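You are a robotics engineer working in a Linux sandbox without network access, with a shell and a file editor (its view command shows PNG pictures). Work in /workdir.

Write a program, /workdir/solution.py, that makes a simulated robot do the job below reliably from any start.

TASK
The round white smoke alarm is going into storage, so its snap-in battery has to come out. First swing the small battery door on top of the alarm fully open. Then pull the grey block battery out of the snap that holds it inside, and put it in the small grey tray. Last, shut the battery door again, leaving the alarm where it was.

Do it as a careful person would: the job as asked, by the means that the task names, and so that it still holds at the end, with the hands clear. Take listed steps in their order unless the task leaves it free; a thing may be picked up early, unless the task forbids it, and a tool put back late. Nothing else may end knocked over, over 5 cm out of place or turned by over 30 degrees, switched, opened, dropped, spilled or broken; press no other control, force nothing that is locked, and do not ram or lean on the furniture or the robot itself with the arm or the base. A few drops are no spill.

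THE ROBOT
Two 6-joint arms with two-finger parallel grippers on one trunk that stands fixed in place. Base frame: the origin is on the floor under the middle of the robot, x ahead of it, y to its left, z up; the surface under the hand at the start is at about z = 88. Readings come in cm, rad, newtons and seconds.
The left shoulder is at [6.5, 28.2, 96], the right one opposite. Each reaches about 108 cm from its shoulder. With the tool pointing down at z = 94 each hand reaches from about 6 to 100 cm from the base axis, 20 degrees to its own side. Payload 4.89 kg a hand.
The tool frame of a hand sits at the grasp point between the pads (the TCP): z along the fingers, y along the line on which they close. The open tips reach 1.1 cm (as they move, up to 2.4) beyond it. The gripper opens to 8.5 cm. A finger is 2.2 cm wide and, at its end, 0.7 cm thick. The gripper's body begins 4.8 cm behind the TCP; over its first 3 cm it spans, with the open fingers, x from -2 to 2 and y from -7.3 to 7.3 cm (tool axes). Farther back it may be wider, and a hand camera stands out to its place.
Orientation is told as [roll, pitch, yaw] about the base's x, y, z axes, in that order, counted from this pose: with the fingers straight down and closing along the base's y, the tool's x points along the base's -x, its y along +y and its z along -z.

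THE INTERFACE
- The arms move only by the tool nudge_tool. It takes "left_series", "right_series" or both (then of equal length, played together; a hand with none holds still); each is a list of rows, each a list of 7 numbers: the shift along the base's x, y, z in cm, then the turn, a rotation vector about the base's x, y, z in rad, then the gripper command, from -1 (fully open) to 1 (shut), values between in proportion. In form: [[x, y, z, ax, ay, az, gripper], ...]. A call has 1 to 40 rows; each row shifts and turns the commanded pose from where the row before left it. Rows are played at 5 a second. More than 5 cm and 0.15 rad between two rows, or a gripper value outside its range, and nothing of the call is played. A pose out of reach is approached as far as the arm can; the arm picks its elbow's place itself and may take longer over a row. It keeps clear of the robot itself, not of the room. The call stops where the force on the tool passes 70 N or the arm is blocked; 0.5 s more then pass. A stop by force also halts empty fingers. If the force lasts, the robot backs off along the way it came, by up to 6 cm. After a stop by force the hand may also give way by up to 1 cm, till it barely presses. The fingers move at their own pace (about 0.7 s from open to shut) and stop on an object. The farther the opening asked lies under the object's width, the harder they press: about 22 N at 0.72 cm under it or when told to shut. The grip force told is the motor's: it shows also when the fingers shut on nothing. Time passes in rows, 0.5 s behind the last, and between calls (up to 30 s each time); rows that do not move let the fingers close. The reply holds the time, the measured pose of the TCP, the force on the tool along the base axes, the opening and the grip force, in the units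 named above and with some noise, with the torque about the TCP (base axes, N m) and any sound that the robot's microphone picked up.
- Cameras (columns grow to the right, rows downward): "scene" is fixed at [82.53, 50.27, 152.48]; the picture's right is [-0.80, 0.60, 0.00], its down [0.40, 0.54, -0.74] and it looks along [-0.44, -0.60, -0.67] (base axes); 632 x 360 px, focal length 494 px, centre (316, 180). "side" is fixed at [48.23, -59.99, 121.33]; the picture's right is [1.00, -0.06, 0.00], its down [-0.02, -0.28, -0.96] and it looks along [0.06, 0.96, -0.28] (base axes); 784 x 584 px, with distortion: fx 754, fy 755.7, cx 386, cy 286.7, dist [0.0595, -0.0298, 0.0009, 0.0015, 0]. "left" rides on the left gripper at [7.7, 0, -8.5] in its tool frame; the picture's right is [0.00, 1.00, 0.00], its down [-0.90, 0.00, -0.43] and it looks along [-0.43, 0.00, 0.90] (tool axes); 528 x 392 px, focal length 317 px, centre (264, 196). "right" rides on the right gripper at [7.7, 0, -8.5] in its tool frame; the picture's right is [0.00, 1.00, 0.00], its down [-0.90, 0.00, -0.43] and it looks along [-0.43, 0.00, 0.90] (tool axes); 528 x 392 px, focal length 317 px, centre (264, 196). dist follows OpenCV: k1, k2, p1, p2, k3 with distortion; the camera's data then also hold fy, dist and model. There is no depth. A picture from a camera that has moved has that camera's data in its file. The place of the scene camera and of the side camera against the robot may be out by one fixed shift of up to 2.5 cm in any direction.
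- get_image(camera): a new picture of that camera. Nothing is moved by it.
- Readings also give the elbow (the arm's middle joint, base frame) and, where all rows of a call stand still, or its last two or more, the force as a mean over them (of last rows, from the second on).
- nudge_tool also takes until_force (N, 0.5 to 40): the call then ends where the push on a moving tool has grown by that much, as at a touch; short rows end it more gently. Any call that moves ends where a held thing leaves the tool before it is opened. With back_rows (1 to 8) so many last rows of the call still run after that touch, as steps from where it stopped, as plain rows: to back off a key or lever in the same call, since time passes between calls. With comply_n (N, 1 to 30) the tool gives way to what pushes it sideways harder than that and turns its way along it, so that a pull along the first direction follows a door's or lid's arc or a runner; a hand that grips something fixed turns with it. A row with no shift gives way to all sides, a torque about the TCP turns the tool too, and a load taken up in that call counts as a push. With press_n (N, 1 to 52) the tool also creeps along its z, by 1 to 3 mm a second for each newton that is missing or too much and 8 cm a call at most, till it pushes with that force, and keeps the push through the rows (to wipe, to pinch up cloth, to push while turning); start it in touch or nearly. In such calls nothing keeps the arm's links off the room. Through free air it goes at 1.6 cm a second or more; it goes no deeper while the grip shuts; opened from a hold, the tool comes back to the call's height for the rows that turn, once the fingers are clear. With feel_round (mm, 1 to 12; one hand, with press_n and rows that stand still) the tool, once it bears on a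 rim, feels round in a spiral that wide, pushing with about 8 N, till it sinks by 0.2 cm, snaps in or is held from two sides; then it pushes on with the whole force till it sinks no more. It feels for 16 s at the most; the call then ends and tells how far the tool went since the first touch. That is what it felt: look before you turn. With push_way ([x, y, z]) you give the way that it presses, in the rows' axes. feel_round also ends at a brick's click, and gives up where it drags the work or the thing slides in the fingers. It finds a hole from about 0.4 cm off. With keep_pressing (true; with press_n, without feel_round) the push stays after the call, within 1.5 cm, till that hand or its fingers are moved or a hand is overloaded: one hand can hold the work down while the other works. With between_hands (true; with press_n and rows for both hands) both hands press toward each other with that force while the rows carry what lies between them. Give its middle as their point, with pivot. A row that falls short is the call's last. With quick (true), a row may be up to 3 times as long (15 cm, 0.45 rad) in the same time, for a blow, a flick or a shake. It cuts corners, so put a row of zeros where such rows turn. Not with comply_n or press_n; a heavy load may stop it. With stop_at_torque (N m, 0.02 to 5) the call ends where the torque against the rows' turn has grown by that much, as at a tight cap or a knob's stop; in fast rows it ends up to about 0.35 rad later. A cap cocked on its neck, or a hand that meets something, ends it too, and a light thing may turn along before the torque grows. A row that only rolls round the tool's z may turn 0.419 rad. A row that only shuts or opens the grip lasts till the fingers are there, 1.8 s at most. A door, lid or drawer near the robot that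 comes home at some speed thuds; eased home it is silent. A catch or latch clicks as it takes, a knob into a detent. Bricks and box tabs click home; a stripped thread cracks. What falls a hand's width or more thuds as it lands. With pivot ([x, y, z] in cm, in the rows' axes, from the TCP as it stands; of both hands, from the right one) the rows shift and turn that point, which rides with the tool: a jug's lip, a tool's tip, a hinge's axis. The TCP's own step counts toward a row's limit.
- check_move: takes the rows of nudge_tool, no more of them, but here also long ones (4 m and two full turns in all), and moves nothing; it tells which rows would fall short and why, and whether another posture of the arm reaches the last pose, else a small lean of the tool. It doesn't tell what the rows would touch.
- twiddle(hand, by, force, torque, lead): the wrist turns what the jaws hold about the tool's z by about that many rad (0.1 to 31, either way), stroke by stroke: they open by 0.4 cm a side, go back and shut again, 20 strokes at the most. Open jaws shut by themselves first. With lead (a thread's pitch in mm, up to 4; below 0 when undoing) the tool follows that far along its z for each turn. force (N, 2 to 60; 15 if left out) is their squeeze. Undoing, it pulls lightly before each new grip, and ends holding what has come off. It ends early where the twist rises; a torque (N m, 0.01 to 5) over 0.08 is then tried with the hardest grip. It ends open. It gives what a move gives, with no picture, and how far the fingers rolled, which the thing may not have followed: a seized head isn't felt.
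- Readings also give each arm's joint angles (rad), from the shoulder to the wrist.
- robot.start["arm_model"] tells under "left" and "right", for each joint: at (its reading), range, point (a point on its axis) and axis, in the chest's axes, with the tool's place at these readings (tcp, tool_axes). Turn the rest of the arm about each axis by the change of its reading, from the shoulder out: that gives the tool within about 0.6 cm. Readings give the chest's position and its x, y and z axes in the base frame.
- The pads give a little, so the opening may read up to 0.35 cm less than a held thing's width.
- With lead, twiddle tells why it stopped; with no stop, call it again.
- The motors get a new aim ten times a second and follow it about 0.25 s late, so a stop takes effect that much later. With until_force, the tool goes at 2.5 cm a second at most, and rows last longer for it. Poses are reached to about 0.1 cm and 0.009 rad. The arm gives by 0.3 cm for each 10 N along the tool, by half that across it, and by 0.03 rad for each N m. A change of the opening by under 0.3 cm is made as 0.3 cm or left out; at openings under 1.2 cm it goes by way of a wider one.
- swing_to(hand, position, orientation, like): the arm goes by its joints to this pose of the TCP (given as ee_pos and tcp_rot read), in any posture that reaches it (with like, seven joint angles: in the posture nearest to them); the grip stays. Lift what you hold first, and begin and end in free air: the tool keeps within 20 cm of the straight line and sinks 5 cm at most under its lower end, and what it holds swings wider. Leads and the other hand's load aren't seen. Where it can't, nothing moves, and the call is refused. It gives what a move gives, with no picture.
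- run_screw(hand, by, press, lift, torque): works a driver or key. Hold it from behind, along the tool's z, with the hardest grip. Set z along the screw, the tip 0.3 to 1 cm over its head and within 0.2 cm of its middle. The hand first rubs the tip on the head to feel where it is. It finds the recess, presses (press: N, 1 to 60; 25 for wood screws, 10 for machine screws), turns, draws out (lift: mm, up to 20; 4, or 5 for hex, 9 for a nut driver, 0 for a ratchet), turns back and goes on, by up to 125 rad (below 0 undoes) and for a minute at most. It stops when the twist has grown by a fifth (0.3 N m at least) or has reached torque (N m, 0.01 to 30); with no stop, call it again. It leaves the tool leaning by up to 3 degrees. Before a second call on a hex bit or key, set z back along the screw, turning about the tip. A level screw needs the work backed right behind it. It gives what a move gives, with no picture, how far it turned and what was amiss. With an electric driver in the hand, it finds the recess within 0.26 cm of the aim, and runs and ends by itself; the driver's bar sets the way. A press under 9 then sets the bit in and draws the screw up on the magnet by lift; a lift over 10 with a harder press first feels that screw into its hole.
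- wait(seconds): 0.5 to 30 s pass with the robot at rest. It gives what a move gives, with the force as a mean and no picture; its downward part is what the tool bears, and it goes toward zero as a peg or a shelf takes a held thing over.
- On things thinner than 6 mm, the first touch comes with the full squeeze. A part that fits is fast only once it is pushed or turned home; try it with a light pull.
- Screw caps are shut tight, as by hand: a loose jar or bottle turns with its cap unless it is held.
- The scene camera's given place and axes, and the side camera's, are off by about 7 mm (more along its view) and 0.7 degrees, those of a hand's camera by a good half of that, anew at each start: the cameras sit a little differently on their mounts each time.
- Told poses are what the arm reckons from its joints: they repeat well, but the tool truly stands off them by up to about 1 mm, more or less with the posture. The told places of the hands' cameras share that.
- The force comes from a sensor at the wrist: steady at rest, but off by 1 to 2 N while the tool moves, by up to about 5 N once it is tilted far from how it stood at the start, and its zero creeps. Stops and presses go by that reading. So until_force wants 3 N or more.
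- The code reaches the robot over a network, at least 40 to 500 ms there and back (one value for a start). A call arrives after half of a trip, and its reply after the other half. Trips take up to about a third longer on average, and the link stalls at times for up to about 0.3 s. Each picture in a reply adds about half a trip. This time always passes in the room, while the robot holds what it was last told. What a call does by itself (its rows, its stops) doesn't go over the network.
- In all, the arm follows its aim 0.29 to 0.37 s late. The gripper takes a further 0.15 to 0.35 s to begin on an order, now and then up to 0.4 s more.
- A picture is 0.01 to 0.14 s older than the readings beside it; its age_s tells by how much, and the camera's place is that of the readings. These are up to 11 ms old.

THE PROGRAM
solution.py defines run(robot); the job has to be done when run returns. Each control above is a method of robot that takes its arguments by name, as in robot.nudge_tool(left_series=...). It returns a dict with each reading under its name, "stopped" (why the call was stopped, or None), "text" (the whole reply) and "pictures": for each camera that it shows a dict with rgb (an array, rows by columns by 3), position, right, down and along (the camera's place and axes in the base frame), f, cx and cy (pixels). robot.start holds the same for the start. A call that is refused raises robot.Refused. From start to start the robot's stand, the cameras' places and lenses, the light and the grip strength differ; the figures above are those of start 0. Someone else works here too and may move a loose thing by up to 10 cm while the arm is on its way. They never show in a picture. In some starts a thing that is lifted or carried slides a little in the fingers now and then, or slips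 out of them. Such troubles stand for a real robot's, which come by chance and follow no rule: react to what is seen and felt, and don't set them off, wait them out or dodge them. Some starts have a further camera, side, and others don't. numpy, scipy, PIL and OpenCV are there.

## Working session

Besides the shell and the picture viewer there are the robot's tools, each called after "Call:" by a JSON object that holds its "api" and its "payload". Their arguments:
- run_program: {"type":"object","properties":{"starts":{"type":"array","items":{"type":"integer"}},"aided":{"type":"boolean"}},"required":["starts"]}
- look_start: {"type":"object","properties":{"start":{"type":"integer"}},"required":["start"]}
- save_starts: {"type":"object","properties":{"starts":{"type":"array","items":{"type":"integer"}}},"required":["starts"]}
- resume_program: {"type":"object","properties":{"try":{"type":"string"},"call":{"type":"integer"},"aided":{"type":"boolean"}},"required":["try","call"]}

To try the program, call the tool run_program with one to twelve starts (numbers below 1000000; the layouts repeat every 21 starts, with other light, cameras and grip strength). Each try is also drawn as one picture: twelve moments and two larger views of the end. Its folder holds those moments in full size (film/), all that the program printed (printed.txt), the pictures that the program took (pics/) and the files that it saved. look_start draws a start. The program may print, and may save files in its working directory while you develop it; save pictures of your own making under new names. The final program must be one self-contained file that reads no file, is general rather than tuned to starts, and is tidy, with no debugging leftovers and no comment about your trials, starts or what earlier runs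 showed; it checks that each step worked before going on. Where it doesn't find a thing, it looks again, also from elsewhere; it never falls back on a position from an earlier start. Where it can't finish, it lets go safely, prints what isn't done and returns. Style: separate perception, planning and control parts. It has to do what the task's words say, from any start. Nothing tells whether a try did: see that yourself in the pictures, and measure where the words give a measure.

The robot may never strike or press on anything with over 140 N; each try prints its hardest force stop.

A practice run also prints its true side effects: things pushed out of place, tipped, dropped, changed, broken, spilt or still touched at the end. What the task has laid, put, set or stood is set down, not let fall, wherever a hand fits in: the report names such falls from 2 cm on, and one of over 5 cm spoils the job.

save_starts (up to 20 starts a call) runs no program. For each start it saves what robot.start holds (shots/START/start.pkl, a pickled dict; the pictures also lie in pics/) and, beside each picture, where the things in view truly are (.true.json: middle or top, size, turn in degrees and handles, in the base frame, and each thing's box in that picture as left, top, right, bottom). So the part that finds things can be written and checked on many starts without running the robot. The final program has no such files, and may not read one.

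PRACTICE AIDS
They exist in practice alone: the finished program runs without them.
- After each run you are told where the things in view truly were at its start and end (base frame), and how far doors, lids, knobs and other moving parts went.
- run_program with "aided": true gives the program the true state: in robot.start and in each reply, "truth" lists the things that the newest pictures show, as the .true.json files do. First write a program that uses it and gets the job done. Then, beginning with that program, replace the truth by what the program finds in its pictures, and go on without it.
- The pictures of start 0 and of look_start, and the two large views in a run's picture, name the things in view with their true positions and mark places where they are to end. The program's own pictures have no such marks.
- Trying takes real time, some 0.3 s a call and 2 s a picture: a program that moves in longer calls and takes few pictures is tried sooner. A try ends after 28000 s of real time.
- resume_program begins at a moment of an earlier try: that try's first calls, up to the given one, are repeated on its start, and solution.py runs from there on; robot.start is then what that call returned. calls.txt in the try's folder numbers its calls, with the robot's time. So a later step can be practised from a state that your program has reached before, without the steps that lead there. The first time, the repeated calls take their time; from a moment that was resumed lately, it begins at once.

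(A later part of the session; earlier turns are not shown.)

```bash
cd /workdir && sed -n 1,420p solution.py
```

```text
"""Open a smoke alarm's battery door, move the battery to the tray and shut the door again.

The left hand works the door and holds the alarm down; the right hand moves the battery.
Lengths are in cm, angles in rad, forces in N.
"""
import itertools
import math
from dataclasses import dataclass

import cv2
import numpy as np
from scipy.optimize import least_squares
from scipy.spatial.transform import Rotation

# ======================================================================================
# Shapes
# ======================================================================================

UP = np.array([0.0, 0.0, 1.0])
WORK_MIDDLE, WORK_REACH = np.array([65.0, 0.0, 88.0]), 35.0

# The alarm's frame has its origin under the alarm's middle and x toward the door's hinge.
FOOT_RADIUS, TOP_RADIUS, TOP_Z = 6.6, 5.9, 3.2
SLOT_ENDS_X, SLOT_YS, SLOT_WIDTH = (-4.6, -2.4), -1.0 + 0.8 * np.arange(6), 0.3
SLOTS_MIDDLE = np.array([-3.5, 1.0, TOP_Z + 0.05])
LAMP_XY, LAMP_RADIUS = (-0.5, 2.5), 0.45
KEY_XY, KEY_RADIUS, KEY_TOP_Z = (-1.2, -3.4), 1.1, 4.0
SEAT = np.array([2.4, 0.0, TOP_Z])
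HINGE = np.array([4.2, 0.0, 5.2])
HINGE_WALL_LOW, HINGE_WALL_HIGH = np.array([3.9, -2.8, TOP_Z]), np.array([4.5, 2.8, 5.2])

# The door is a hood over the battery; this is its box, from the hinge, when it is shut.
HOOD_LOW, HOOD_HIGH = np.array([-3.5, -3.07, -1.97]), np.array([-0.25, 3.07, 0.13])
DOOR_WIDTH, DOOR_OPEN = 6.2, math.radians(120)

BATTERY_FLAT = (2.6, 4.6, 1.7)
BATTERY_WAYS_TO_LIE = (BATTERY_FLAT, (1.7, 4.6, 2.6), (1.7, 2.6, 4.6))
PRINT_STROKES = (  # the light "9V" in the middle of the battery's flat face
    ((-0.15, 0.12), (-0.27, -0.05), (-0.48, -0.05), (-0.62, 0.1), (-0.62, 0.26), (-0.48, 0.4),
     (-0.28, 0.4), (-0.14, 0.24), (-0.13, -0.15), (-0.25, -0.39), (-0.45, -0.42), (-0.6, -0.28)),
    ((0.1, 0.42), (0.43, -0.42), (0.76, 0.42)))
TRAY_HALF, TRAY_HEIGHT, TRAY_WALL = np.array([6.5, 4.5]), 3.0, 0.3

FULL_GAP, FINGER_WIDTH, FINGER_THICKNESS = 8.5, 2.2, 0.7
CAMERA_IN_TOOL, CAMERA_SIGHT = np.array([7.7, 0.0, -8.5]), np.array([-0.43, 0.0, 0.903])
TOOL_DOWN = np.diag([-1.0, 1.0, -1.0])


def turn(axes, angles):
    """Rotation matrix for turns about fixed axes, such as turn('y', 0.3)."""
    return Rotation.from_euler(axes, angles).as_matrix()


def wrap(angle, period=2 * math.pi):
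    return (angle + period / 2) % period - period / 2


def box_edges(low, high):
    corners = np.array(list(itertools.product(*zip(low, high))), float)
    return [(a, b) for a, b in itertools.combinations(corners, 2) if (a == b).sum() == 2]


@dataclass(frozen=True)
class Place:
    """Where an upright thing stands: the middle of its foot and its turn about the vertical."""
    origin: np.ndarray
    yaw: float

    def world(self, points):
        return np.asarray(points, float) @ turn("z", self.yaw).T + self.origin

    def local(self, points):
        return (np.asarray(points, float) - self.origin) @ turn("z", self.yaw)

    def distance(self, points):
        """Level distance of points from the thing's middle."""
        return np.linalg.norm((points - self.origin)[..., :2], axis=-1)

    def agrees_with(self, other, shift, angle):
        return self.distance(other.origin) < shift and abs(wrap(self.yaw - other.yaw)) < angle


@dataclass(frozen=True)
class Battery:
    """The battery as it lies: its place and its extent along that place's axes."""
    place: Place
    size: tuple


# ======================================================================================
# Perception
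# ======================================================================================

class Picture:
    """A picture with its camera. It keeps two maps: log brightness ('light') and the log ratio
    of red to blue ('warmth'), in which grey things stand out from wood in sun and shade."""

    def __init__(self, data, mount_error=(0.0, 0.0, 0.0), finger_gap=None):
        self.axes = np.array([data["right"], data["down"], data["along"]], float)
        self.position = np.array(data["position"], float) + np.array(mount_error) @ self.axes
        self.focal = np.array([data["f"], data.get("fy", data["f"])], float)
        self.centre = np.array([data["cx"], data["cy"]], float) - 0.5
        self.distortion = data.get("dist")
        rgb = np.asarray(data["rgb"], np.float32) + 8.0
        soft = cv2.GaussianBlur(rgb, (0, 0), 1.0)
        self.light = np.log(cv2.GaussianBlur(rgb.mean(axis=2), (0, 0), 0.6))
        self.warmth = np.log(soft[..., 0] / soft[..., 2])
        if finger_gap is not None:
            self._hide_fingers(finger_gap)

    def _hide_fingers(self, gap):
        rows, columns = np.indices(self.light.shape)
        x = (columns - self.centre[0]) / self.focal[0]
        y = (rows - self.centre[1]) / self.focal[1]
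        hidden = (y > 0.14) & (np.abs(x) > 0.31) if gap > FULL_GAP - 0.3 else y > 0.09
        self.light[hidden] = self.warmth[hidden] = np.nan

    def project(self, points):
        """Pixels of points; not a number for those far outside the field of view."""
        seen = (points - self.position) @ self.axes.T
        flat = seen[..., :2] / np.maximum(seen[..., 2:], 1e-3)
        flat = np.where((np.abs(flat) > 1.5).any(axis=-1, keepdims=True), np.nan, flat)
        if self.distortion is not None:
            k1, k2, p1, p2, k3 = self.distortion[:5]
            x, y = flat[..., 0], flat[..., 1]
            r2 = x * x + y * y
            gain = 1 + r2 * (k1 + r2 * (k2 + r2 * k3))
            flat = np.stack([x * gain + 2 * p1 * x * y + p2 * (r2 + 2 * x * x),
                             y * gain + 2 * p2 * x * y + p1 * (r2 + 2 * y * y)], axis=-1)
        return flat * self.focal + self.centre

    def shows(self, points):
        return np.isfinite(self.sample(self.light, self.project(points)[None])[0])

    def slide_to_height(self, points, z):
        """The points at height z that the camera sees in the same directions."""
        rays = points - self.position
        return self.position + rays * (z - self.position[2]) / rays[..., 2:]

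    @staticmethod
    def sample(image, pixels):
        """Values of a map at a two-dimensional array of pixels; not a number where unseen."""
        pixels = np.nan_to_num(pixels, nan=-9.0).astype(np.float32)
        return cv2.remap(image, pixels, None, cv2.INTER_LINEAR,
                         borderMode=cv2.BORDER_CONSTANT, borderValue=float("nan"))

    def plan_view(self, image, middle, reach, cell):
        """A map laid onto the level plane through middle, and the point of each cell."""
        x, y = square_grid(reach, cell)
        points = np.stack([x, y, np.zeros_like(x)], axis=-1) + middle
        return self.sample(image, self.project(points)), points


def square_grid(reach, cell, yaw=0.0):
    """Coordinates of the cells of a square about the origin, in axes turned by yaw."""
    steps = cell * np.arange(-round(reach / cell), round(reach / cell) + 1)
    x, y = np.meshgrid(steps, steps, indexing="ij")
    return x * math.cos(yaw) + y * math.sin(yaw), y * math.cos(yaw) - x * math.sin(yaw)


def correlate(image, kernel):
    return cv2.filter2D(image.astype(np.float32), -1, kernel.astype(np.float32),
                        borderType=cv2.BORDER_CONSTANT)


def alarm_face(yaw, cell):
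    """Log brightness of the alarm's top from above, and the part that the door never hides."""
    x, y = square_grid(TOP_RADIUS + 0.9, cell / 3, yaw)
    radius = np.hypot(x, y)
    face = np.where(radius < TOP_RADIUS, 0.0, -0.3)
    across = np.abs(y[..., None] - SLOT_YS).min(axis=-1)
    face[(across < SLOT_WIDTH / 2 + 0.02) & (x > SLOT_ENDS_X[0]) & (x < SLOT_ENDS_X[1])] = -1.3
    face[np.hypot(x - LAMP_XY[0], y - LAMP_XY[1]) < LAMP_RADIUS] = -0.8
    face[np.hypot(x - KEY_XY[0], y - KEY_XY[1]) < KEY_RADIUS] = -0.5
    mask = (radius < TOP_RADIUS + 0.9) & (x < 0.0)
    inner = slice(len(x) // 2 % 3, None, 3)
    return cv2.GaussianBlur(face, (0, 0), 2.0)[inner, inner], mask[inner, inner]


def mean_around(plan, kernel):
    """Weighted mean of the seen cells of a plan view round each cell."""
    share = correlate(np.isfinite(plan), kernel / kernel.sum())
    return correlate(np.nan_to_num(plan), kernel / kernel.sum()) / np.maximum(share, 1e-3)


def fine_detail(plan):
    """A plan view without what varies slowly, such as shadows; zero where it is unseen."""
    radius = np.hypot(*square_grid(17, 1))
    fine, broad = (mean_around(plan, np.exp(-0.5 * (radius / s) ** 2)) for s in (0.5, 6.67))
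    return np.where(np.isfinite(plan), fine - broad, 0.0)


def find_pattern(picture, area, pattern, credit=1.0):
    """Where in the plan view of an area the light is most like a pattern: (likeness, place)."""
    plan, points = picture.plan_view(picture.light, *area)
    plan = fine_detail(plan)
    best = (0.0, None)
    for yaw in np.radians(np.arange(0, 360, 8)):
        face, mask = pattern(yaw, cell=area[2])
        face, weight = fine_detail(face), mask / mask.sum()
        likeness = credit * correlate(plan, face * weight) / np.sqrt(
            (correlate(plan ** 2, weight) + 0.002) * (face ** 2 * weight).sum())
        peak = np.unravel_index(likeness.argmax(), likeness.shape)
        if likeness[peak] > best[0]:
            best = (float(likeness[peak]), Place(points[peak], wrap(yaw)))
    return best


def spot_alarm(picture, near, reach, cell=0.15):
    """Rough place of the alarm within reach of a point on the bench: (likeness, place).
    The pattern of its top is matched, and counts for more where it lies on a grey disc."""
    area = (near + TOP_Z * UP, reach + FOOT_RADIUS, cell)
    warmth = picture.plan_view(picture.warmth, *area)[0]
    radius = np.hypot(*square_grid(FOOT_RADIUS + 3, cell))
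    greyness = (mean_around(warmth, np.abs(radius - FOOT_RADIUS - 2) < 1)
                - mean_around(warmth, radius < TOP_RADIUS - 1))
    likeness, top = find_pattern(picture, area, alarm_face, np.interp(greyness, [0, 0.2], [0.6, 1]))
    return likeness, top and Place(top.origin - TOP_Z * UP, top.yaw)


def slot_edges():
    """Points on the edges of the alarm's slots, and their normals from dark to bright."""
    edges = []
    for y, side in itertools.product(SLOT_YS, (-1, 1)):
        for x in np.linspace(SLOT_ENDS_X[0] + 0.3, SLOT_ENDS_X[1] - 0.3, 7):
            edges.append([[x, y + side * SLOT_WIDTH / 2, SLOTS_MIDDLE[2]], [0, side, 0]])
        edges.append([[SLOT_ENDS_X[side > 0], y, SLOTS_MIDDLE[2]], [side, 0, 0]])
    return np.array(edges, float).transpose(1, 0, 2)


def fit_alarm(picture, place):
    """Exact place of the alarm, its height included, from its slots; None if they don't fit."""
    points, normals = slot_edges()
    steps = np.linspace(-0.3, 0.3, 31)
    between = (steps[1:] + steps[:-1]) / 2
    for _ in range(3):
        lines = place.world(points[:, None] + normals[:, None] * steps[:, None])
        rise = np.diff(np.exp(picture.sample(picture.light, picture.project(lines))), axis=1)
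        if np.isnan(rise).any():
            return None
        weight = np.maximum(rise - 0.4 * rise.max(axis=1, keepdims=True), 0.0) + 1e-9
        found = place.world(points + normals * (weight @ between / weight.sum(axis=1))[:, None])

        def misfit(p):
            on_top = picture.slide_to_height(found, p[2] + SLOTS_MIDDLE[2])
            return ((Place(p[:3], p[3]).local(on_top) - points) * normals).sum(axis=1) - p[4]

        fit = least_squares(misfit, [*place.origin, place.yaw, 0.0], loss="soft_l1", f_scale=0.02)
        place = Place(fit.x[:3], fit.x[3])
    return place if np.percentile(np.abs(fit.fun), 80) < 0.04 else None


def settle_on_bench(picture, place, bench_z):
    """The alarm's place moved along the line of sight to the known height of the bench."""
    slots = place.world(SLOTS_MIDDLE)
    shift = picture.slide_to_height(slots, bench_z + SLOTS_MIDDLE[2]) - slots
    return Place(place.origin + shift, place.yaw)


def combine_views(pictures, places):
    """From views of the alarm from several sides: its place, the error of the camera's mount
    (in the camera's axes) and the largest disagreement that is left between the views."""
    yaw = places[0].yaw + np.mean([wrap(place.yaw - places[0].yaw) for place in places])
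    slots = np.concatenate([place.world(SLOTS_MIDDLE) for place in places])
    views = np.vstack([np.hstack([np.eye(3), -picture.axes.T]) for picture in pictures])
    small_error = np.hstack([np.zeros((3, 3)), 0.12 * np.eye(3)])
    solution = np.linalg.lstsq(np.vstack([views, small_error]), [*slots, 0, 0, 0], rcond=None)[0]
    place = Place(solution[:3] - turn("z", yaw) @ SLOTS_MIDDLE, yaw)
    return place, solution[3:], float(np.abs(views @ solution - slots).max())


def door_edge_support(picture, alarm, angle):
    """How clearly the picture shows the hood's visible edges with the door at this angle."""
    swing = turn("y", angle)
    eye = (alarm.local(picture.position) - HINGE) @ swing
    support = length = 0.0
    for a, b in box_edges(HOOD_LOW, HOOD_HIGH):
        faces_camera = (a == b) & np.where(a == HOOD_LOW, eye < a, eye > a)
        along_hinge = a[0] == b[0] == HOOD_HIGH[0] and a[1] != b[1]
        if along_hinge or not faces_camera.any():
            continue
        line = picture.project(alarm.world(HINGE + np.linspace(a, b, 24)[2:-2] @ swing.T))
        span = np.linalg.norm(line[-1] - line[0])
        if not span > 3:
            continue
        normal = (line[-1] - line[0])[::-1] * [1, -1] / span
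        pixels = line[:, None] + np.array([-1.3, 1.3])[:, None] * normal
        step = np.hypot(*(gain * np.median(np.diff(picture.sample(image, pixels)))
                          for image, gain in ((picture.light, 1), (picture.warmth, 2))))
        length += span
        if np.isfinite(step):
            support += span * step / (step + 0.1)
    return support / max(length, 1.0)


def measure_door(from_side, from_front):
    """The door's angle from two pairs of a picture and the alarm's place in it: roughly from
    both, then finely from the side."""
    angles = np.radians(np.arange(-2, 125, 1.0))
    side, front = (np.array([door_edge_support(*sighting, angle) for angle in angles])
                   for sighting in (from_side, from_front))
    close = np.abs(angles - angles[np.argmax(side + front)]) < math.radians(8)
    return float(np.clip(angles[np.argmax(side * close)], 0.0, DOOR_OPEN))


def outline_support(picture, image, size, floor_z, poses, width, step):
    """For boxes standing at poses (rows of x, y, yaw): the share of each one's outline across
    which a map rises outward by step. The map is read width pixels to either side."""
    half = np.array(size) / 2
    middles = np.column_stack([poses[:, :2], np.full(len(poses), floor_z + half[2])])
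    axes = Rotation.from_rotvec(poses[:, 2:] * UP).as_matrix()
    eyes = np.einsum("nji,nj->ni", axes, picture.position - middles)
    centres = picture.project(middles)
    shares = np.linspace(0.1, 0.9, 6 if width > 4 else 14)[:, None]
    support, seen, length = np.zeros((3, len(poses)))
    for a, b in box_edges(-half, half):
        on_outline = ((eyes * np.sign(a) > half) & (a == b)).sum(axis=1) == 1
        start, end = (picture.project(middles + axes @ corner)[on_outline] for corner in (a, b))
        if not len(start):
            continue
        span = np.linalg.norm(end - start, axis=1) + 1e-6
        outward = (end - start)[:, ::-1] * [1, -1] / span[:, None]
        outward *= width * np.sign((outward * (start - centres[on_outline])).sum(axis=1))[:, None]
        line = start[:, None] + shares * (end - start)[:, None]
        rise = (picture.sample(image, line + outward[:, None])
                - picture.sample(image, line - outward[:, None]))
        support[on_outline] += span * np.tanh(np.nan_to_num(rise) / step).mean(axis=1)
        seen[on_outline] += span * np.isfinite(rise).mean(axis=1)
        length[on_outline] += span
    return np.nan_to_num(support / np.maximum(seen, 0.7 * length + 1e-6))


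def find_box(views, step, size, near, reach, allowed=None):
    """A box of this size over which the maps in views (pairs of a picture and a map) are low.
    It stands at the height of near, within reach of it and where allowed(points) holds.
    Gives (support of its outline, place)."""
    cell, yaw_cell = min(size[:2]) / 6, math.pi / 14
    x, y = square_grid(reach, cell)
    spots = np.stack([x, y, 0 * x], axis=-1)[np.hypot(x, y) <= reach] + near
    spots = spots[np.any([picture.shows(spots) for picture, _ in views], axis=0)]
    if allowed is not None:
        spots = spots[allowed(spots)]
    if not len(spots):
        return 0.0, None
    poses = np.array([[*spot[:2], yaw] for spot in spots for yaw in np.arange(14) * yaw_cell])
    around = np.array(list(itertools.product((-1, 0, 1), repeat=3))) * [cell, cell, yaw_cell]

    def support_in(picture, image, fineness):
        pixel = np.linalg.norm(near - picture.position) / picture.focal[0]
        width = max(fineness * cell / pixel, 2.5)
        soft = cv2.GaussianBlur(image, (0, 0), width / 4)
        return np.concatenate([outline_support(picture, soft, size, near[2], part, width, step)
                               for part in np.array_split(poses, len(poses) // 9000 + 1)])

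    for fineness in 0.6 ** np.arange(7):
        support = np.mean([support_in(*view, fineness) for view in views], axis=0)
        best = poses[np.argsort(-support)[:max(round(150 * fineness ** 2), 3)]]
        poses = (best[:, None] + 0.6 * fineness * around).reshape(-1, 3)
    return float(support.max()), Place(np.array([*best[0, :2], near[2]]), wrap(best[0, 2], math.pi))


def spot_tray(picture, near, reach):
    """The tray, by its rim, within reach of a point on the bench: (support, place)."""
    under_rim = (TRAY_HEIGHT - TRAY_WALL) * UP
    support, rim = find_box([(picture, picture.warmth)], 0.08, (*2 * TRAY_HALF, TRAY_WALL),
                            near + under_rim, reach)
    return support, rim and Place(rim.origin - under_rim, rim.yaw)


def battery_face(yaw, cell):
    """Log brightness of the battery's printed face from above, and the part round the print."""
    x, y = square_grid(1.5, cell, yaw)
    ink = np.concatenate([np.linspace(a, b, 12) for stroke in PRINT_STROKES
                          for a, b in zip(stroke, stroke[1:])])
    from_ink = np.hypot(x[..., None] - ink[:, 0], y[..., None] - ink[:, 1]).min(axis=-1)
    return np.exp(-0.5 * (from_ink / 0.08) ** 2), (np.abs(x) < 0.9) & (np.abs(y) < 0.8)


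def battery_by_print(pictures, near, reach):
    """The battery lying print upward, where the lines of sight to its print meet; or None."""
    area = (near + 3.3 * UP, reach + 1.0, 0.05)
    finds = [(*find_pattern(picture, area, battery_face), picture.position) for picture in pictures]
    finds = sorted((find for find in finds if find[0] > 0.63), key=lambda find: -find[0])
    for pair in itertools.combinations(finds, 2):
        (_, a, eye_a), (_, b, eye_b) = pair
        rays = np.column_stack([a.origin - eye_a, eye_b - b.origin])
        shares = np.linalg.lstsq(rays, eye_b - eye_a, rcond=None)[0]
        on_a, on_b = eye_a + shares[0] * rays[:, 0], eye_b - shares[1] * rays[:, 1]
        foot = (on_a + on_b) / 2 - BATTERY_FLAT[2] * UP
        agree = np.linalg.norm(on_a - on_b) < 0.5 and abs(wrap(a.yaw - b.yaw)) < 0.45
        if agree and -0.7 < foot[2] - near[2] < KEY_TOP_Z + 1.0:
            foot[2] = max(foot[2], near[2])
            return Battery(Place(foot, wrap(a.yaw + wrap(b.yaw - a.yaw) / 2)), BATTERY_FLAT)
    return None


def battery_by_outline(pictures, near, reach, step, allowed):
    """The battery lying in any way at the height of near: (support of its outline, battery)."""
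    views = [(picture, picture.warmth) for picture in pictures]
    finds = [(*find_box(views, step, size, near, reach, allowed), size)
             for size in BATTERY_WAYS_TO_LIE]
    support, place, size = max(finds, key=lambda find: find[0])
    return support, Battery(place, size)


def beyond_tray(points, tray):
    """How far points lie outside the tray's outline; below zero within it."""
    return (np.abs(tray.local(points)[..., :2]) - TRAY_HALF).max(axis=-1)


def tray_holds_battery(picture, tray):
    support, _ = battery_by_outline([picture], tray.world(TRAY_WALL * UP), TRAY_HALF[0], 0.06,
                                    lambda points: beyond_tray(points, tray) < -0.8)
    return support > 0.72


def spot_battery(pictures, alarm, tray, near, reach):
    """The battery within reach of a point on the bench, by its print or else by its outline."""
    def on_bench(points):
        return (alarm.distance(points) > FOOT_RADIUS + 0.5) & (beyond_tray(points, tray) > 0.5)
```

Call:
{"api": "run_program", "payload": {"starts": [2001,2502,13003,24004,35005,46006,57007,168008,279009,380010,491011,602012]}}

```text
start 2001: the program ran to its end; ended at 288 s after 124 calls; force stops 0; side effects: none; picture: runs/028_start2001/film.png
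truly, at the start (base frame, cm): smoke alarm battery door middle [64.9, 7.0, 92.8], turned to -0.0 degrees (shut 0.0, open 120.0); smoke alarm middle [63.0, 7.0, 90.5], turned 0.0 degrees; screw tray middle [57.0, -11.0, 89.5], turned 0.0 degrees; laser measure clear key middle [68.3, 39.7, 91.3], slid to -0.0 (shut 0.0, open 0.4); laser measure measure key middle [70.6, 39.2, 91.3], slid to -0.0 (shut 0.0, open 0.4); voltage tester power key middle [67.5, 25.7, 91.1], slid to -0.0 (shut 0.0, open 0.4); laser measure middle [72.0, 39.0, 89.4], turned -100.0 degrees; voltage tester middle [70.7, 26.3, 89.3], turned -80.0 degrees; vise jaw middle [44.5, 52.0, 97.0], slid to 0.0 (shut 0.0, open 6.6); plinth block middle [70.0, 58.0, 92.0], turned 85.0 degrees; new nine volt battery middle [85.0, 32.0, 88.8], turned 20.0 degrees; smoke alarm test key middle [61.8, 3.6, 91.6], slid to -0.0 (shut 0.0, open 0.4); vise handle middle [33.5, 52.0, 97.9], turned to 0.0 degrees (shut 0.0, open 2970.0); driver clutch middle [76.5, -35.0, 111.9], turned to 120.0 degrees (shut 0.0, open 120.0); cordless driver middle [76.9, -32.8, 101.7], turned 170.0 degrees; cross head screwdriver middle [63.0, -38.0, 89.4], turned 3.0 degrees
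truly, at the end (base frame, cm): smoke alarm battery door middle [65.0, 7.0, 92.8], turned to -0.0 degrees (shut 0.0, open 120.0); smoke alarm middle [63.1, 7.1, 90.5], turned -1.0 degrees; old nine volt battery middle [56.9, -10.6, 89.2], turned 90.0 degrees; screw tray middle [57.0, -11.0, 89.5], turned 0.0 degrees; vise jaw middle [44.5, 52.0, 97.0], slid to 0.0 (shut 0.0, open 6.6); driver clutch middle [76.5, -35.0, 111.9], turned to 120.0 degrees (shut 0.0, open 120.0); driver direction switch middle [76.8, -30.7, 104.9], slid to 0.0 (shut 0.0, open 0.8); vise handle middle [33.5, 52.0, 97.9], turned to 0.0 degrees (shut 0.0, open 2970.0); voltage tester power key middle [67.5, 25.7, 91.1], slid to -0.0 (shut 0.0, open 0.4); cordless driver middle [76.9, -32.8, 101.7], turned 170.0 degrees; laser measure clear key middle [68.3, 39.7, 91.3], slid to -0.0 (shut 0.0, open 0.4); driver trigger middle [76.8, -33.2, 103.1], slid to -0.0 (shut 0.0, open 0.8); cross head screwdriver middle [63.0, -38.0, 89.4], turned 3.0 degrees; laser measure measure key middle [70.6, 39.2, 91.3], slid to -0.0 (shut 0.0, open 0.4); driver chuck middle [75.0, -43.1, 107.9], turned to 0.0 degrees (shut 0.0, open 360.0); voltage tester middle [70.7, 26.3, 89.3], turned -80.0 degrees
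truly, parts that move: smoke alarm battery door turns from 0 (shut) to 120 (open) degrees: -0 at the start, -0 to 120 on the way, -0 at the end; laser measure clear key slides from 0 (shut) to 4 (open) mm: -0 at the start, -0 to -0 on the way, -0 at the end; laser measure measure key slides from 0 (shut) to 4 (open) mm: -0 at the start, -0 to -0 on the way, -0 at the end; voltage tester power key slides from 0 (shut) to 4 (open) mm: -0 at the start, -0 to -0 on the way, -0 at the end; vise jaw slides from 0 (shut) to 66 (open) mm: 0 at the start, 0 to 0 on the way, 0 at the end; smoke alarm test key slides from 0 (shut) to 4 (open) mm: -0 at the start, -0 to -0 on the way, -0 at the end; vise handle turns from 0 (shut) to 2970 (open) degrees: 0 at the start, 0 to 0 on the way, 0 at the end; driver clutch turns from 0 (shut) to 120 (open) degrees: 120 at the start, 120 to 120 on the way, 120 at the end
Done: the battery is in the tray and the door is shut.

start 2502: the program ran to its end; ended at 263 s after 124 calls; force stops 0; side effects: none; picture: runs/028_start2502/film.png
truly, at the start (base frame, cm): smoke alarm battery door middle [64.9, 7.0, 92.8], turned to -0.0 degrees (shut 0.0, open 120.0); smoke alarm middle [63.0, 7.0, 90.5], turned 0.0 degrees; screw tray middle [57.0, -11.0, 89.5], turned 0.0 degrees; voltage tester power key middle [67.5, 25.7, 91.1], slid to -0.0 (shut 0.0, open 0.4); laser measure clear key middle [68.3, 39.7, 91.3], slid to -0.0 (shut 0.0, open 0.4); voltage tester middle [70.7, 26.3, 89.3], turned -80.0 degrees; laser measure measure key middle [70.6, 39.2, 91.3], slid to -0.0 (shut 0.0, open 0.4); vise jaw middle [44.5, 52.0, 97.0], slid to 0.0 (shut 0.0, open 6.6); laser measure middle [72.0, 39.0, 89.4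], turned -100.0 degrees; smoke alarm test key middle [61.8, 3.6, 91.6], slid to -0.0 (shut 0.0, open 0.4); vise handle middle [33.5, 52.0, 97.9], turned to 0.0 degrees (shut 0.0, open 2970.0); new nine volt battery middle [85.0, 32.0, 88.8], turned 20.0 degrees; plinth block middle [70.0, 58.0, 92.0], turned 85.0 degrees; driver direction switch middle [76.8, -30.7, 104.9], slid to 0.0 (shut 0.0, open 0.8); cordless driver middle [76.9, -32.8, 101.7], turned 170.0 degrees; driver trigger middle [76.8, -33.2, 103.1], slid to -0.0 (shut 0.0, open 0.8)
truly, at the end (base frame, cm): smoke alarm battery door middle [64.8, 7.1, 92.8], turned to -0.0 degrees (shut 0.0, open 120.0); smoke alarm middle [62.9, 7.1, 90.5], turned 1.0 degrees; old nine volt battery middle [56.9, -10.7, 89.2], turned 90.0 degrees; screw tray middle [57.0, -11.0, 89.5], turned 0.0 degrees; vise jaw middle [44.5, 52.0, 97.0], slid to 0.0 (shut 0.0, open 6.6); driver direction switch middle [76.8, -30.7, 104.9], slid to 0.0 (shut 0.0, open 0.8); vise handle middle [33.5, 52.0, 97.9], turned to 0.0 degrees (shut 0.0, open 2970.0); voltage tester power key middle [67.5, 25.7, 91.1], slid to -0.0 (shut 0.0, open 0.4); cordless driver middle [76.9, -32.8, 101.7], turned 170.0 degrees; laser measure clear key middle [68.3, 39.7, 91.3], slid to -0.0 (shut 0.0, open 0.4); driver trigger middle [76.8, -33.2, 103.1], slid to -0.0 (shut 0.0, open 0.8); cross head screwdriver middle [63.0, -38.0, 89.4], turned 3.0 degrees; laser measure measure key middle [70.6, 39.2, 91.3], slid to -0.0 (shut 0.0, open 0.4); voltage tester middle [70.7, 26.3, 89.3], turned -80.0 degrees; laser measure middle [72.0, 39.0, 89.4], turned -100.0 degrees; smoke alarm test key middle [61.7, 3.7, 91.6], slid to -0.0 (shut 0.0, open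 0.4)
truly, parts that move: smoke alarm battery door turns from 0 (shut) to 120 (open) degrees: -0 at the start, -0 to 120 on the way, -0 at the end; voltage tester power key slides from 0 (shut) to 4 (open) mm: -0 at the start, -0 to -0 on the way, -0 at the end; laser measure clear key slides from 0 (shut) to 4 (open) mm: -0 at the start, -0 to -0 on the way, -0 at the end; laser measure measure key slides from 0 (shut) to 4 (open) mm: -0 at the start, -0 to -0 on the way, -0 at the end; vise jaw slides from 0 (shut) to 66 (open) mm: 0 at the start, 0 to 0 on the way, 0 at the end; smoke alarm test key slides from 0 (shut) to 4 (open) mm: -0 at the start, -0 to -0 on the way, -0 at the end; vise handle turns from 0 (shut) to 2970 (open) degrees: 0 at the start, 0 to 0 on the way, 0 at the end; driver direction switch slides from 0 (shut) to 8 (open) mm: 0 at the start, 0 to 0 on the way, 0 at the end
Done: the battery is in the tray and the door is shut.

start 13003: the program ran to its end; ended at 295 s after 125 calls; force stops 0; side effects: none; picture: runs/028_start13003/film.png
truly, at the start (base frame, cm): smoke alarm battery door middle [74.9, 7.0, 92.8], turned to -0.0 degrees (shut 0.0, open 120.0); smoke alarm middle [73.0, 7.0, 90.5], turned 0.0 degrees; screw tray middle [67.0, -11.0, 89.5], turned 0.0 degrees; voltage tester power key middle [77.5, 25.7, 91.1], slid to -0.0 (shut 0.0, open 0.4); smoke alarm test key middle [71.8, 3.6, 91.6], slid to -0.0 (shut 0.0, open 0.4); vise jaw middle [54.5, 52.0, 97.0], slid to 0.0 (shut 0.0, open 6.6); voltage tester middle [80.7, 26.3, 89.3], turned -80.0 degrees; vise handle middle [43.5, 52.0, 97.9], turned to 0.0 degrees (shut 0.0, open 2970.0); laser measure clear key middle [78.3, 39.7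, 91.3], slid to -0.0 (shut 0.0, open 0.4); laser measure measure key middle [80.6, 39.2, 91.3], slid to -0.0 (shut 0.0, open 0.4); laser measure middle [82.0, 39.0, 89.4], turned -100.0 degrees
truly, at the end (base frame, cm): smoke alarm battery door middle [75.1, 6.9, 92.8], turned to -0.0 degrees (shut 0.0, open 120.0); smoke alarm middle [73.2, 6.9, 90.5], turned 0.0 degrees; old nine volt battery middle [66.9, -10.7, 89.2], turned 90.0 degrees; screw tray middle [67.0, -11.0, 89.5], turned 0.0 degrees; vise handle middle [43.5, 52.0, 97.9], turned to 0.0 degrees (shut 0.0, open 2970.0); vise jaw middle [54.5, 52.0, 97.0], slid to 0.0 (shut 0.0, open 6.6); voltage tester power key middle [77.5, 25.7, 91.1], slid to -0.0 (shut 0.0, open 0.4); laser measure clear key middle [78.3, 39.7, 91.3], slid to -0.0 (shut 0.0, open 0.4); cross head screwdriver middle [73.0, -38.0, 89.4], turned 3.0 degrees; driver clutch middle [86.5, -35.0, 111.9], turned to 120.0 degrees (shut 0.0, open 120.0); laser measure measure key middle [80.6, 39.2, 91.3], slid to -0.0 (shut 0.0, open 0.4); voltage tester middle [80.7, 26.3, 89.3], turned -80.0 degrees; cordless driver middle [86.9, -32.8, 101.7], turned 170.0 degrees; driver chuck middle [85.0, -43.1, 107.9], turned to 0.0 degrees (shut 0.0, open 360.0); laser measure middle [82.0, 39.0, 89.4], turned -100.0 degrees
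truly, parts that move: smoke alarm battery door turns from 0 (shut) to 120 (open) degrees: -0 at the start, -0 to 120 on the way, -0 at the end; voltage tester power key slides from 0 (shut) to 4 (open) mm: -0 at the start, -0 to -0 on the way, -0 at the end; smoke alarm test key slides from 0 (shut) to 4 (open) mm: -0 at the start, -0 to -0 on the way, -0 at the end; vise jaw slides from 0 (shut) to 66 (open) mm: 0 at the start, 0 to 0 on the way, 0 at the end; vise handle turns from 0 (shut) to 2970 (open) degrees: 0 at the start, 0 to 0 on the way, 0 at the end; laser measure clear key slides from 0 (shut) to 4 (open) mm: -0 at the start, -0 to -0 on the way, -0 at the end; laser measure measure key slides from 0 (shut) to 4 (open) mm: -0 at the start, -0 to -0 on the way, -0 at the end; driver clutch turns from 0 (shut) to 120 (open) degrees: 120 at the start, 120 to 120 on the way, 120 at the end
Done: the battery is in the tray and the door is shut.

start 24004: the program ran to its end; ended at 273 s after 125 calls; force stops 0; side effects: none; picture: runs/028_start24004/film.png
truly, at the start (base frame, cm): smoke alarm battery door middle [74.9, 7.0, 92.8], turned to -0.0 degrees (shut 0.0, open 120.0); smoke alarm middle [73.0, 7.0, 90.5], turned 0.0 degrees; screw tray middle [67.0, -11.0, 89.5], turned 0.0 degrees; vise handle middle [43.5, 52.0, 97.9], turned to 0.0 degrees (shut 0.0, open 2970.0); vise jaw middle [54.5, 52.0, 97.0], slid to 0.0 (shut 0.0, open 6.6); driver clutch middle [86.5, -35.0, 111.9], turned to 120.0 degrees (shut 0.0, open 120.0); cross head screwdriver middle [73.0, -38.0, 89.4], turned 3.0 degrees; cordless driver middle [86.9, -32.8, 101.7], turned 170.0 degrees; voltage tester power key middle [77.5, 25.7,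 91.1], slid to -0.0 (shut 0.0, open 0.4); smoke alarm test key middle [71.8, 3.6, 91.6], slid to -0.0 (shut 0.0, open 0.4); laser measure clear key middle [78.3, 39.7, 91.3], slid to -0.0 (shut 0.0, open 0.4); voltage tester middle [80.7, 26.3, 89.3], turned -80.0 degrees; laser measure measure key middle [80.6, 39.2, 91.3], slid to -0.0 (shut 0.0, open 0.4)
truly, at the end (base frame, cm): smoke alarm battery door middle [75.0, 7.0, 92.8], turned to -0.0 degrees (shut 0.0, open 120.0); smoke alarm middle [73.1, 7.0, 90.5], turned 0.0 degrees; old nine volt battery middle [67.0, -10.8, 89.2], turned 90.0 degrees; screw tray middle [67.0, -11.0, 89.5], turned 0.0 degrees; vise handle middle [43.5, 52.0, 97.9], turned to 0.0 degrees (shut 0.0, open 2970.0); vise jaw middle [54.5, 52.0, 97.0], slid to 0.0 (shut 0.0, open 6.6); voltage tester power key middle [77.5, 25.7, 91.1], slid to -0.0 (shut 0.0, open 0.4); cross head screwdriver middle [73.0, -38.0, 89.4], turned 3.0 degrees; driver clutch middle [86.5, -35.0, 111.9], turned to 120.0 degrees (shut 0.0, open 120.0); laser measure measure key middle [80.6, 39.2, 91.3], slid to -0.0 (shut 0.0, open 0.4); voltage tester middle [80.7, 26.3, 89.3], turned -80.0 degrees; cordless driver middle [86.9, -32.8, 101.7], turned 170.0 degrees; laser measure middle [82.0, 39.0, 89.4], turned -100.0 degrees
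truly, parts that move: smoke alarm battery door turns from 0 (shut) to 120 (open) degrees: -0 at the start, -0 to 120 on the way, -0 at the end; vise handle turns from 0 (shut) to 2970 (open) degrees: 0 at the start, 0 to 0 on the way, 0 at the end; vise jaw slides from 0 (shut) to 66 (open) mm: 0 at the start, 0 to 0 on the way, 0 at the end; driver clutch turns from 0 (shut) to 120 (open) degrees: 120 at the start, 120 to 120 on the way, 120 at the end; voltage tester power key slides from 0 (shut) to 4 (open) mm: -0 at the start, -0 to -0 on the way, -0 at the end; smoke alarm test key slides from 0 (shut) to 4 (open) mm: -0 at the start, -0 to -0 on the way, -0 at the end; laser measure clear key slides from 0 (shut) to 4 (open) mm: -0 at the start, -0 to -0 on the way, -0 at the end; laser measure measure key slides from 0 (shut) to 4 (open) mm: -0 at the start, -0 to -0 on the way, -0 at the end
Done: the battery is in the tray and the door is shut.

start 35005: the program ran to its end; ended at 259 s after 125 calls; force stops 0; side effects: none; picture: runs/028_start35005/film.png
truly, at the start (base frame, cm): smoke alarm battery door middle [69.9, 7.0, 92.8], turned to -0.0 degrees (shut 0.0, open 120.0); smoke alarm middle [68.0, 7.0, 90.5], turned 0.0 degrees; screw tray middle [62.0, -11.0, 89.5], turned 0.0 degrees; vise jaw middle [49.5, 52.0, 97.0], slid to 0.0 (shut 0.0, open 6.6); vise handle middle [38.5, 52.0, 97.9], turned to 0.0 degrees (shut 0.0, open 2970.0); voltage tester power key middle [72.5, 25.7, 91.1], slid to -0.0 (shut 0.0, open 0.4); laser measure clear key middle [73.3, 39.7, 91.3], slid to -0.0 (shut 0.0, open 0.4); voltage tester middle [75.7, 26.3, 89.3], turned -80.0 degrees; laser measure measure key middle [75.6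, 39.2, 91.3], slid to -0.0 (shut 0.0, open 0.4); smoke alarm test key middle [66.8, 3.6, 91.6], slid to -0.0 (shut 0.0, open 0.4); laser measure middle [77.0, 39.0, 89.4], turned -100.0 degrees; driver clutch middle [81.5, -35.0, 111.9], turned to 120.0 degrees (shut 0.0, open 120.0); cross head screwdriver middle [68.0, -38.0, 89.4], turned 3.0 degrees; plinth block middle [75.0, 58.0, 92.0], turned 85.0 degrees; cordless driver middle [81.9, -32.8, 101.7], turned 170.0 degrees
truly, at the end (base frame, cm): smoke alarm battery door middle [69.8, 6.9, 92.8], turned to -0.0 degrees (shut 0.0, open 120.0); smoke alarm middle [67.9, 6.9, 90.5], turned 0.0 degrees; old nine volt battery middle [62.1, -10.8, 89.2], turned 90.0 degrees; screw tray middle [62.0, -11.0, 89.5], turned 0.0 degrees; vise jaw middle [49.5, 52.0, 97.0], slid to 0.0 (shut 0.0, open 6.6); vise handle middle [38.5, 52.0, 97.9], turned to 0.0 degrees (shut 0.0, open 2970.0); driver clutch middle [81.5, -35.0, 111.9], turned to 120.0 degrees (shut 0.0, open 120.0); voltage tester power key middle [72.5, 25.7, 91.1], slid to -0.0 (shut 0.0, open 0.4); laser measure clear key middle [73.3, 39.7, 91.3], slid to -0.0 (shut 0.0, open 0.4); cross head screwdriver middle [68.0, -38.0, 89.4], turned 3.0 degrees; cordless driver middle [81.9, -32.8, 101.7], turned 170.0 degrees; laser measure measure key middle [75.6, 39.2, 91.3], slid to -0.0 (shut 0.0, open 0.4); voltage tester middle [75.7, 26.3, 89.3], turned -80.0 degrees; driver chuck middle [80.0, -43.1, 107.9], turned to 0.0 degrees (shut 0.0, open 360.0); laser measure middle [77.0, 39.0, 89.4], turned -100.0 degrees; smoke alarm test key middle [66.7, 3.5, 91.6], slid to -0.0 (shut 0.0, open 0.4)
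truly, parts that move: smoke alarm battery door turns from 0 (shut) to 120 (open) degrees: -0 at the start, -0 to 120 on the way, -0 at the end; vise jaw slides from 0 (shut) to 66 (open) mm: 0 at the start, 0 to 0 on the way, 0 at the end; vise handle turns from 0 (shut) to 2970 (open) degrees: 0 at the start, 0 to 0 on the way, 0 at the end; voltage tester power key slides from 0 (shut) to 4 (open) mm: -0 at the start, -0 to -0 on the way, -0 at the end; laser measure clear key slides from 0 (shut) to 4 (open) mm: -0 at the start, -0 to -0 on the way, -0 at the end; laser measure measure key slides from 0 (shut) to 4 (open) mm: -0 at the start, -0 to -0 on the way, -0 at the end; smoke alarm test key slides from 0 (shut) to 4 (open) mm: -0 at the start, -0 to -0 on the way, -0 at the end; driver clutch turns from 0 (shut) to 120 (open) degrees: 120 at the start, 120 to 120 on the way, 120 at the end
Done: the battery is in the tray and the door is shut.

start 46006: the program ran to its end; ended at 316 s after 140 calls; force stops 0; side effects: none; picture: runs/028_start46006/film.png
truly, at the start (base frame, cm): smoke alarm battery door middle [69.9, 7.0, 92.8], turned to -0.0 degrees (shut 0.0, open 120.0); smoke alarm middle [68.0, 7.0, 90.5], turned 0.0 degrees; screw tray middle [62.0, -11.0, 89.5], turned 0.0 degrees; voltage tester power key middle [72.5, 25.7, 91.1], slid to -0.0 (shut 0.0, open 0.4); driver direction switch middle [81.8, -30.7, 104.9], slid to 0.0 (shut 0.0, open 0.8); smoke alarm test key middle [66.8, 3.6, 91.6], slid to -0.0 (shut 0.0, open 0.4); cordless driver middle [81.9, -32.8, 101.7], turned 170.0 degrees; driver trigger middle [81.8, -33.2, 103.1], slid to -0.0 (shut 0.0, open 0.8); voltage tester middle [75.7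, 26.3, 89.3], turned -80.0 degrees; cross head screwdriver middle [68.0, -38.0, 89.4], turned 3.0 degrees; vise jaw middle [49.5, 52.0, 97.0], slid to 0.0 (shut 0.0, open 6.6); laser measure clear key middle [73.3, 39.7, 91.3], slid to -0.0 (shut 0.0, open 0.4); vise handle middle [38.5, 52.0, 97.9], turned to 0.0 degrees (shut 0.0, open 2970.0); laser measure measure key middle [75.6, 39.2, 91.3], slid to -0.0 (shut 0.0, open 0.4); laser measure middle [77.0, 39.0, 89.4], turned -100.0 degrees; battery pack middle [82.0, -32.0, 90.3], turned 170.0 degrees
truly, at the end (base frame, cm): smoke alarm battery door middle [70.1, 7.0, 92.8], turned to -0.0 degrees (shut 0.0, open 120.0); smoke alarm middle [68.2, 7.0, 90.5], turned -1.0 degrees; old nine volt battery middle [62.0, -10.6, 89.2], turned 90.0 degrees; screw tray middle [62.0, -11.0, 89.5], turned 0.0 degrees; vise jaw middle [49.5, 52.0, 97.0], slid to 0.0 (shut 0.0, open 6.6); vise handle middle [38.5, 52.0, 97.9], turned to 0.0 degrees (shut 0.0, open 2970.0); voltage tester power key middle [72.5, 25.7, 91.1], slid to -0.0 (shut 0.0, open 0.4); laser measure clear key middle [73.3, 39.7, 91.3], slid to -0.0 (shut 0.0, open 0.4); cross head screwdriver middle [68.0, -38.0, 89.4], turned 3.0 degrees; cordless driver middle [81.9, -32.8, 101.7], turned 170.0 degrees; laser measure measure key middle [75.6, 39.2, 91.3], slid to -0.0 (shut 0.0, open 0.4); voltage tester middle [75.7, 26.3, 89.3], turned -80.0 degrees; laser measure middle [77.0, 39.0, 89.4], turned -100.0 degrees; smoke alarm test key middle [66.9, 3.7, 91.6], slid to -0.0 (shut 0.0, open 0.4)
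truly, parts that move: smoke alarm battery door turns from 0 (shut) to 120 (open) degrees: -0 at the start, -0 to 120 on the way, -0 at the end; voltage tester power key slides from 0 (shut) to 4 (open) mm: -0 at the start, -0 to -0 on the way, -0 at the end; driver direction switch slides from 0 (shut) to 8 (open) mm: 0 at the start, 0 to 0 on the way, 0 at the end; smoke alarm test key slides from 0 (shut) to 4 (open) mm: -0 at the start, -0 to -0 on the way, -0 at the end; driver trigger slides from 0 (shut) to 8 (open) mm: -0 at the start, -0 to -0 on the way, -0 at the end; vise jaw slides from 0 (shut) to 66 (open) mm: 0 at the start, 0 to 0 on the way, 0 at the end; laser measure clear key slides from 0 (shut) to 4 (open) mm: -0 at the start, -0 to -0 on the way, -0 at the end; vise handle turns from 0 (shut) to 2970 (open) degrees: 0 at the start, 0 to 0 on the way, 0 at the end
Done: the battery is in the tray and the door is shut.

start 57007: the program ran to its end; ended at 279 s after 125 calls; force stops 0; side effects: none; picture: runs/028_start57007/film.png
truly, at the start (base frame, cm): smoke alarm battery door middle [74.9, 7.0, 92.8], turned to -0.0 degrees (shut 0.0, open 120.0); smoke alarm middle [73.0, 7.0, 90.5], turned 0.0 degrees; screw tray middle [67.0, -11.0, 89.5], turned 0.0 degrees; vise jaw middle [54.5, 52.0, 97.0], slid to 0.0 (shut 0.0, open 6.6); voltage tester power key middle [77.5, 25.7, 91.1], slid to -0.0 (shut 0.0, open 0.4); laser measure clear key middle [78.3, 39.7, 91.3], slid to -0.0 (shut 0.0, open 0.4); vise handle middle [43.5, 52.0, 97.9], turned to 0.0 degrees (shut 0.0, open 2970.0); laser measure measure key middle [80.6, 39.2, 91.3], slid to -0.0 (shut 0.0, open 0.4); voltage tester middle [80.7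, 26.3, 89.3], turned -80.0 degrees; laser measure middle [82.0, 39.0, 89.4], turned -100.0 degrees; cross head screwdriver middle [73.0, -38.0, 89.4], turned 3.0 degrees; driver clutch middle [86.5, -35.0, 111.9], turned to 120.0 degrees (shut 0.0, open 120.0); driver direction switch middle [86.8, -30.7, 104.9], slid to 0.0 (shut 0.0, open 0.8); cordless driver middle [86.9, -32.8, 101.7], turned 170.0 degrees; driver trigger middle [86.8, -33.2, 103.1], slid to -0.0 (shut 0.0, open 0.8); smoke alarm test key middle [71.8, 3.6, 91.6], slid to -0.0 (shut 0.0, open 0.4)
truly, at the end (base frame, cm): smoke alarm battery door middle [74.8, 7.3, 92.8], turned to -0.0 degrees (shut 0.0, open 120.0); smoke alarm middle [72.9, 7.3, 90.5], turned 0.0 degrees; old nine volt battery middle [67.0, -10.6, 89.2], turned 90.0 degrees; screw tray middle [67.0, -11.0, 89.5], turned 0.0 degrees; vise handle middle [43.5, 52.0, 97.9], turned to 0.0 degrees (shut 0.0, open 2970.0); vise jaw middle [54.5, 52.0, 97.0], slid to 0.0 (shut 0.0, open 6.6); voltage tester power key middle [77.5, 25.7, 91.1], slid to -0.0 (shut 0.0, open 0.4); cross head screwdriver middle [73.0, -38.0, 89.4], turned 3.0 degrees; driver clutch middle [86.5, -35.0, 111.9], turned to 120.0 degrees (shut 0.0, open 120.0); driver direction switch middle [86.8, -30.7, 104.9], slid to 0.0 (shut 0.0, open 0.8); voltage tester middle [80.7, 26.3, 89.3], turned -80.0 degrees; cordless driver middle [86.9, -32.8, 101.7], turned 170.0 degrees; driver trigger middle [86.8, -33.2, 103.1], slid to -0.0 (shut 0.0, open 0.8); driver chuck middle [85.0, -43.1, 107.9], turned to 0.0 degrees (shut 0.0, open 360.0)
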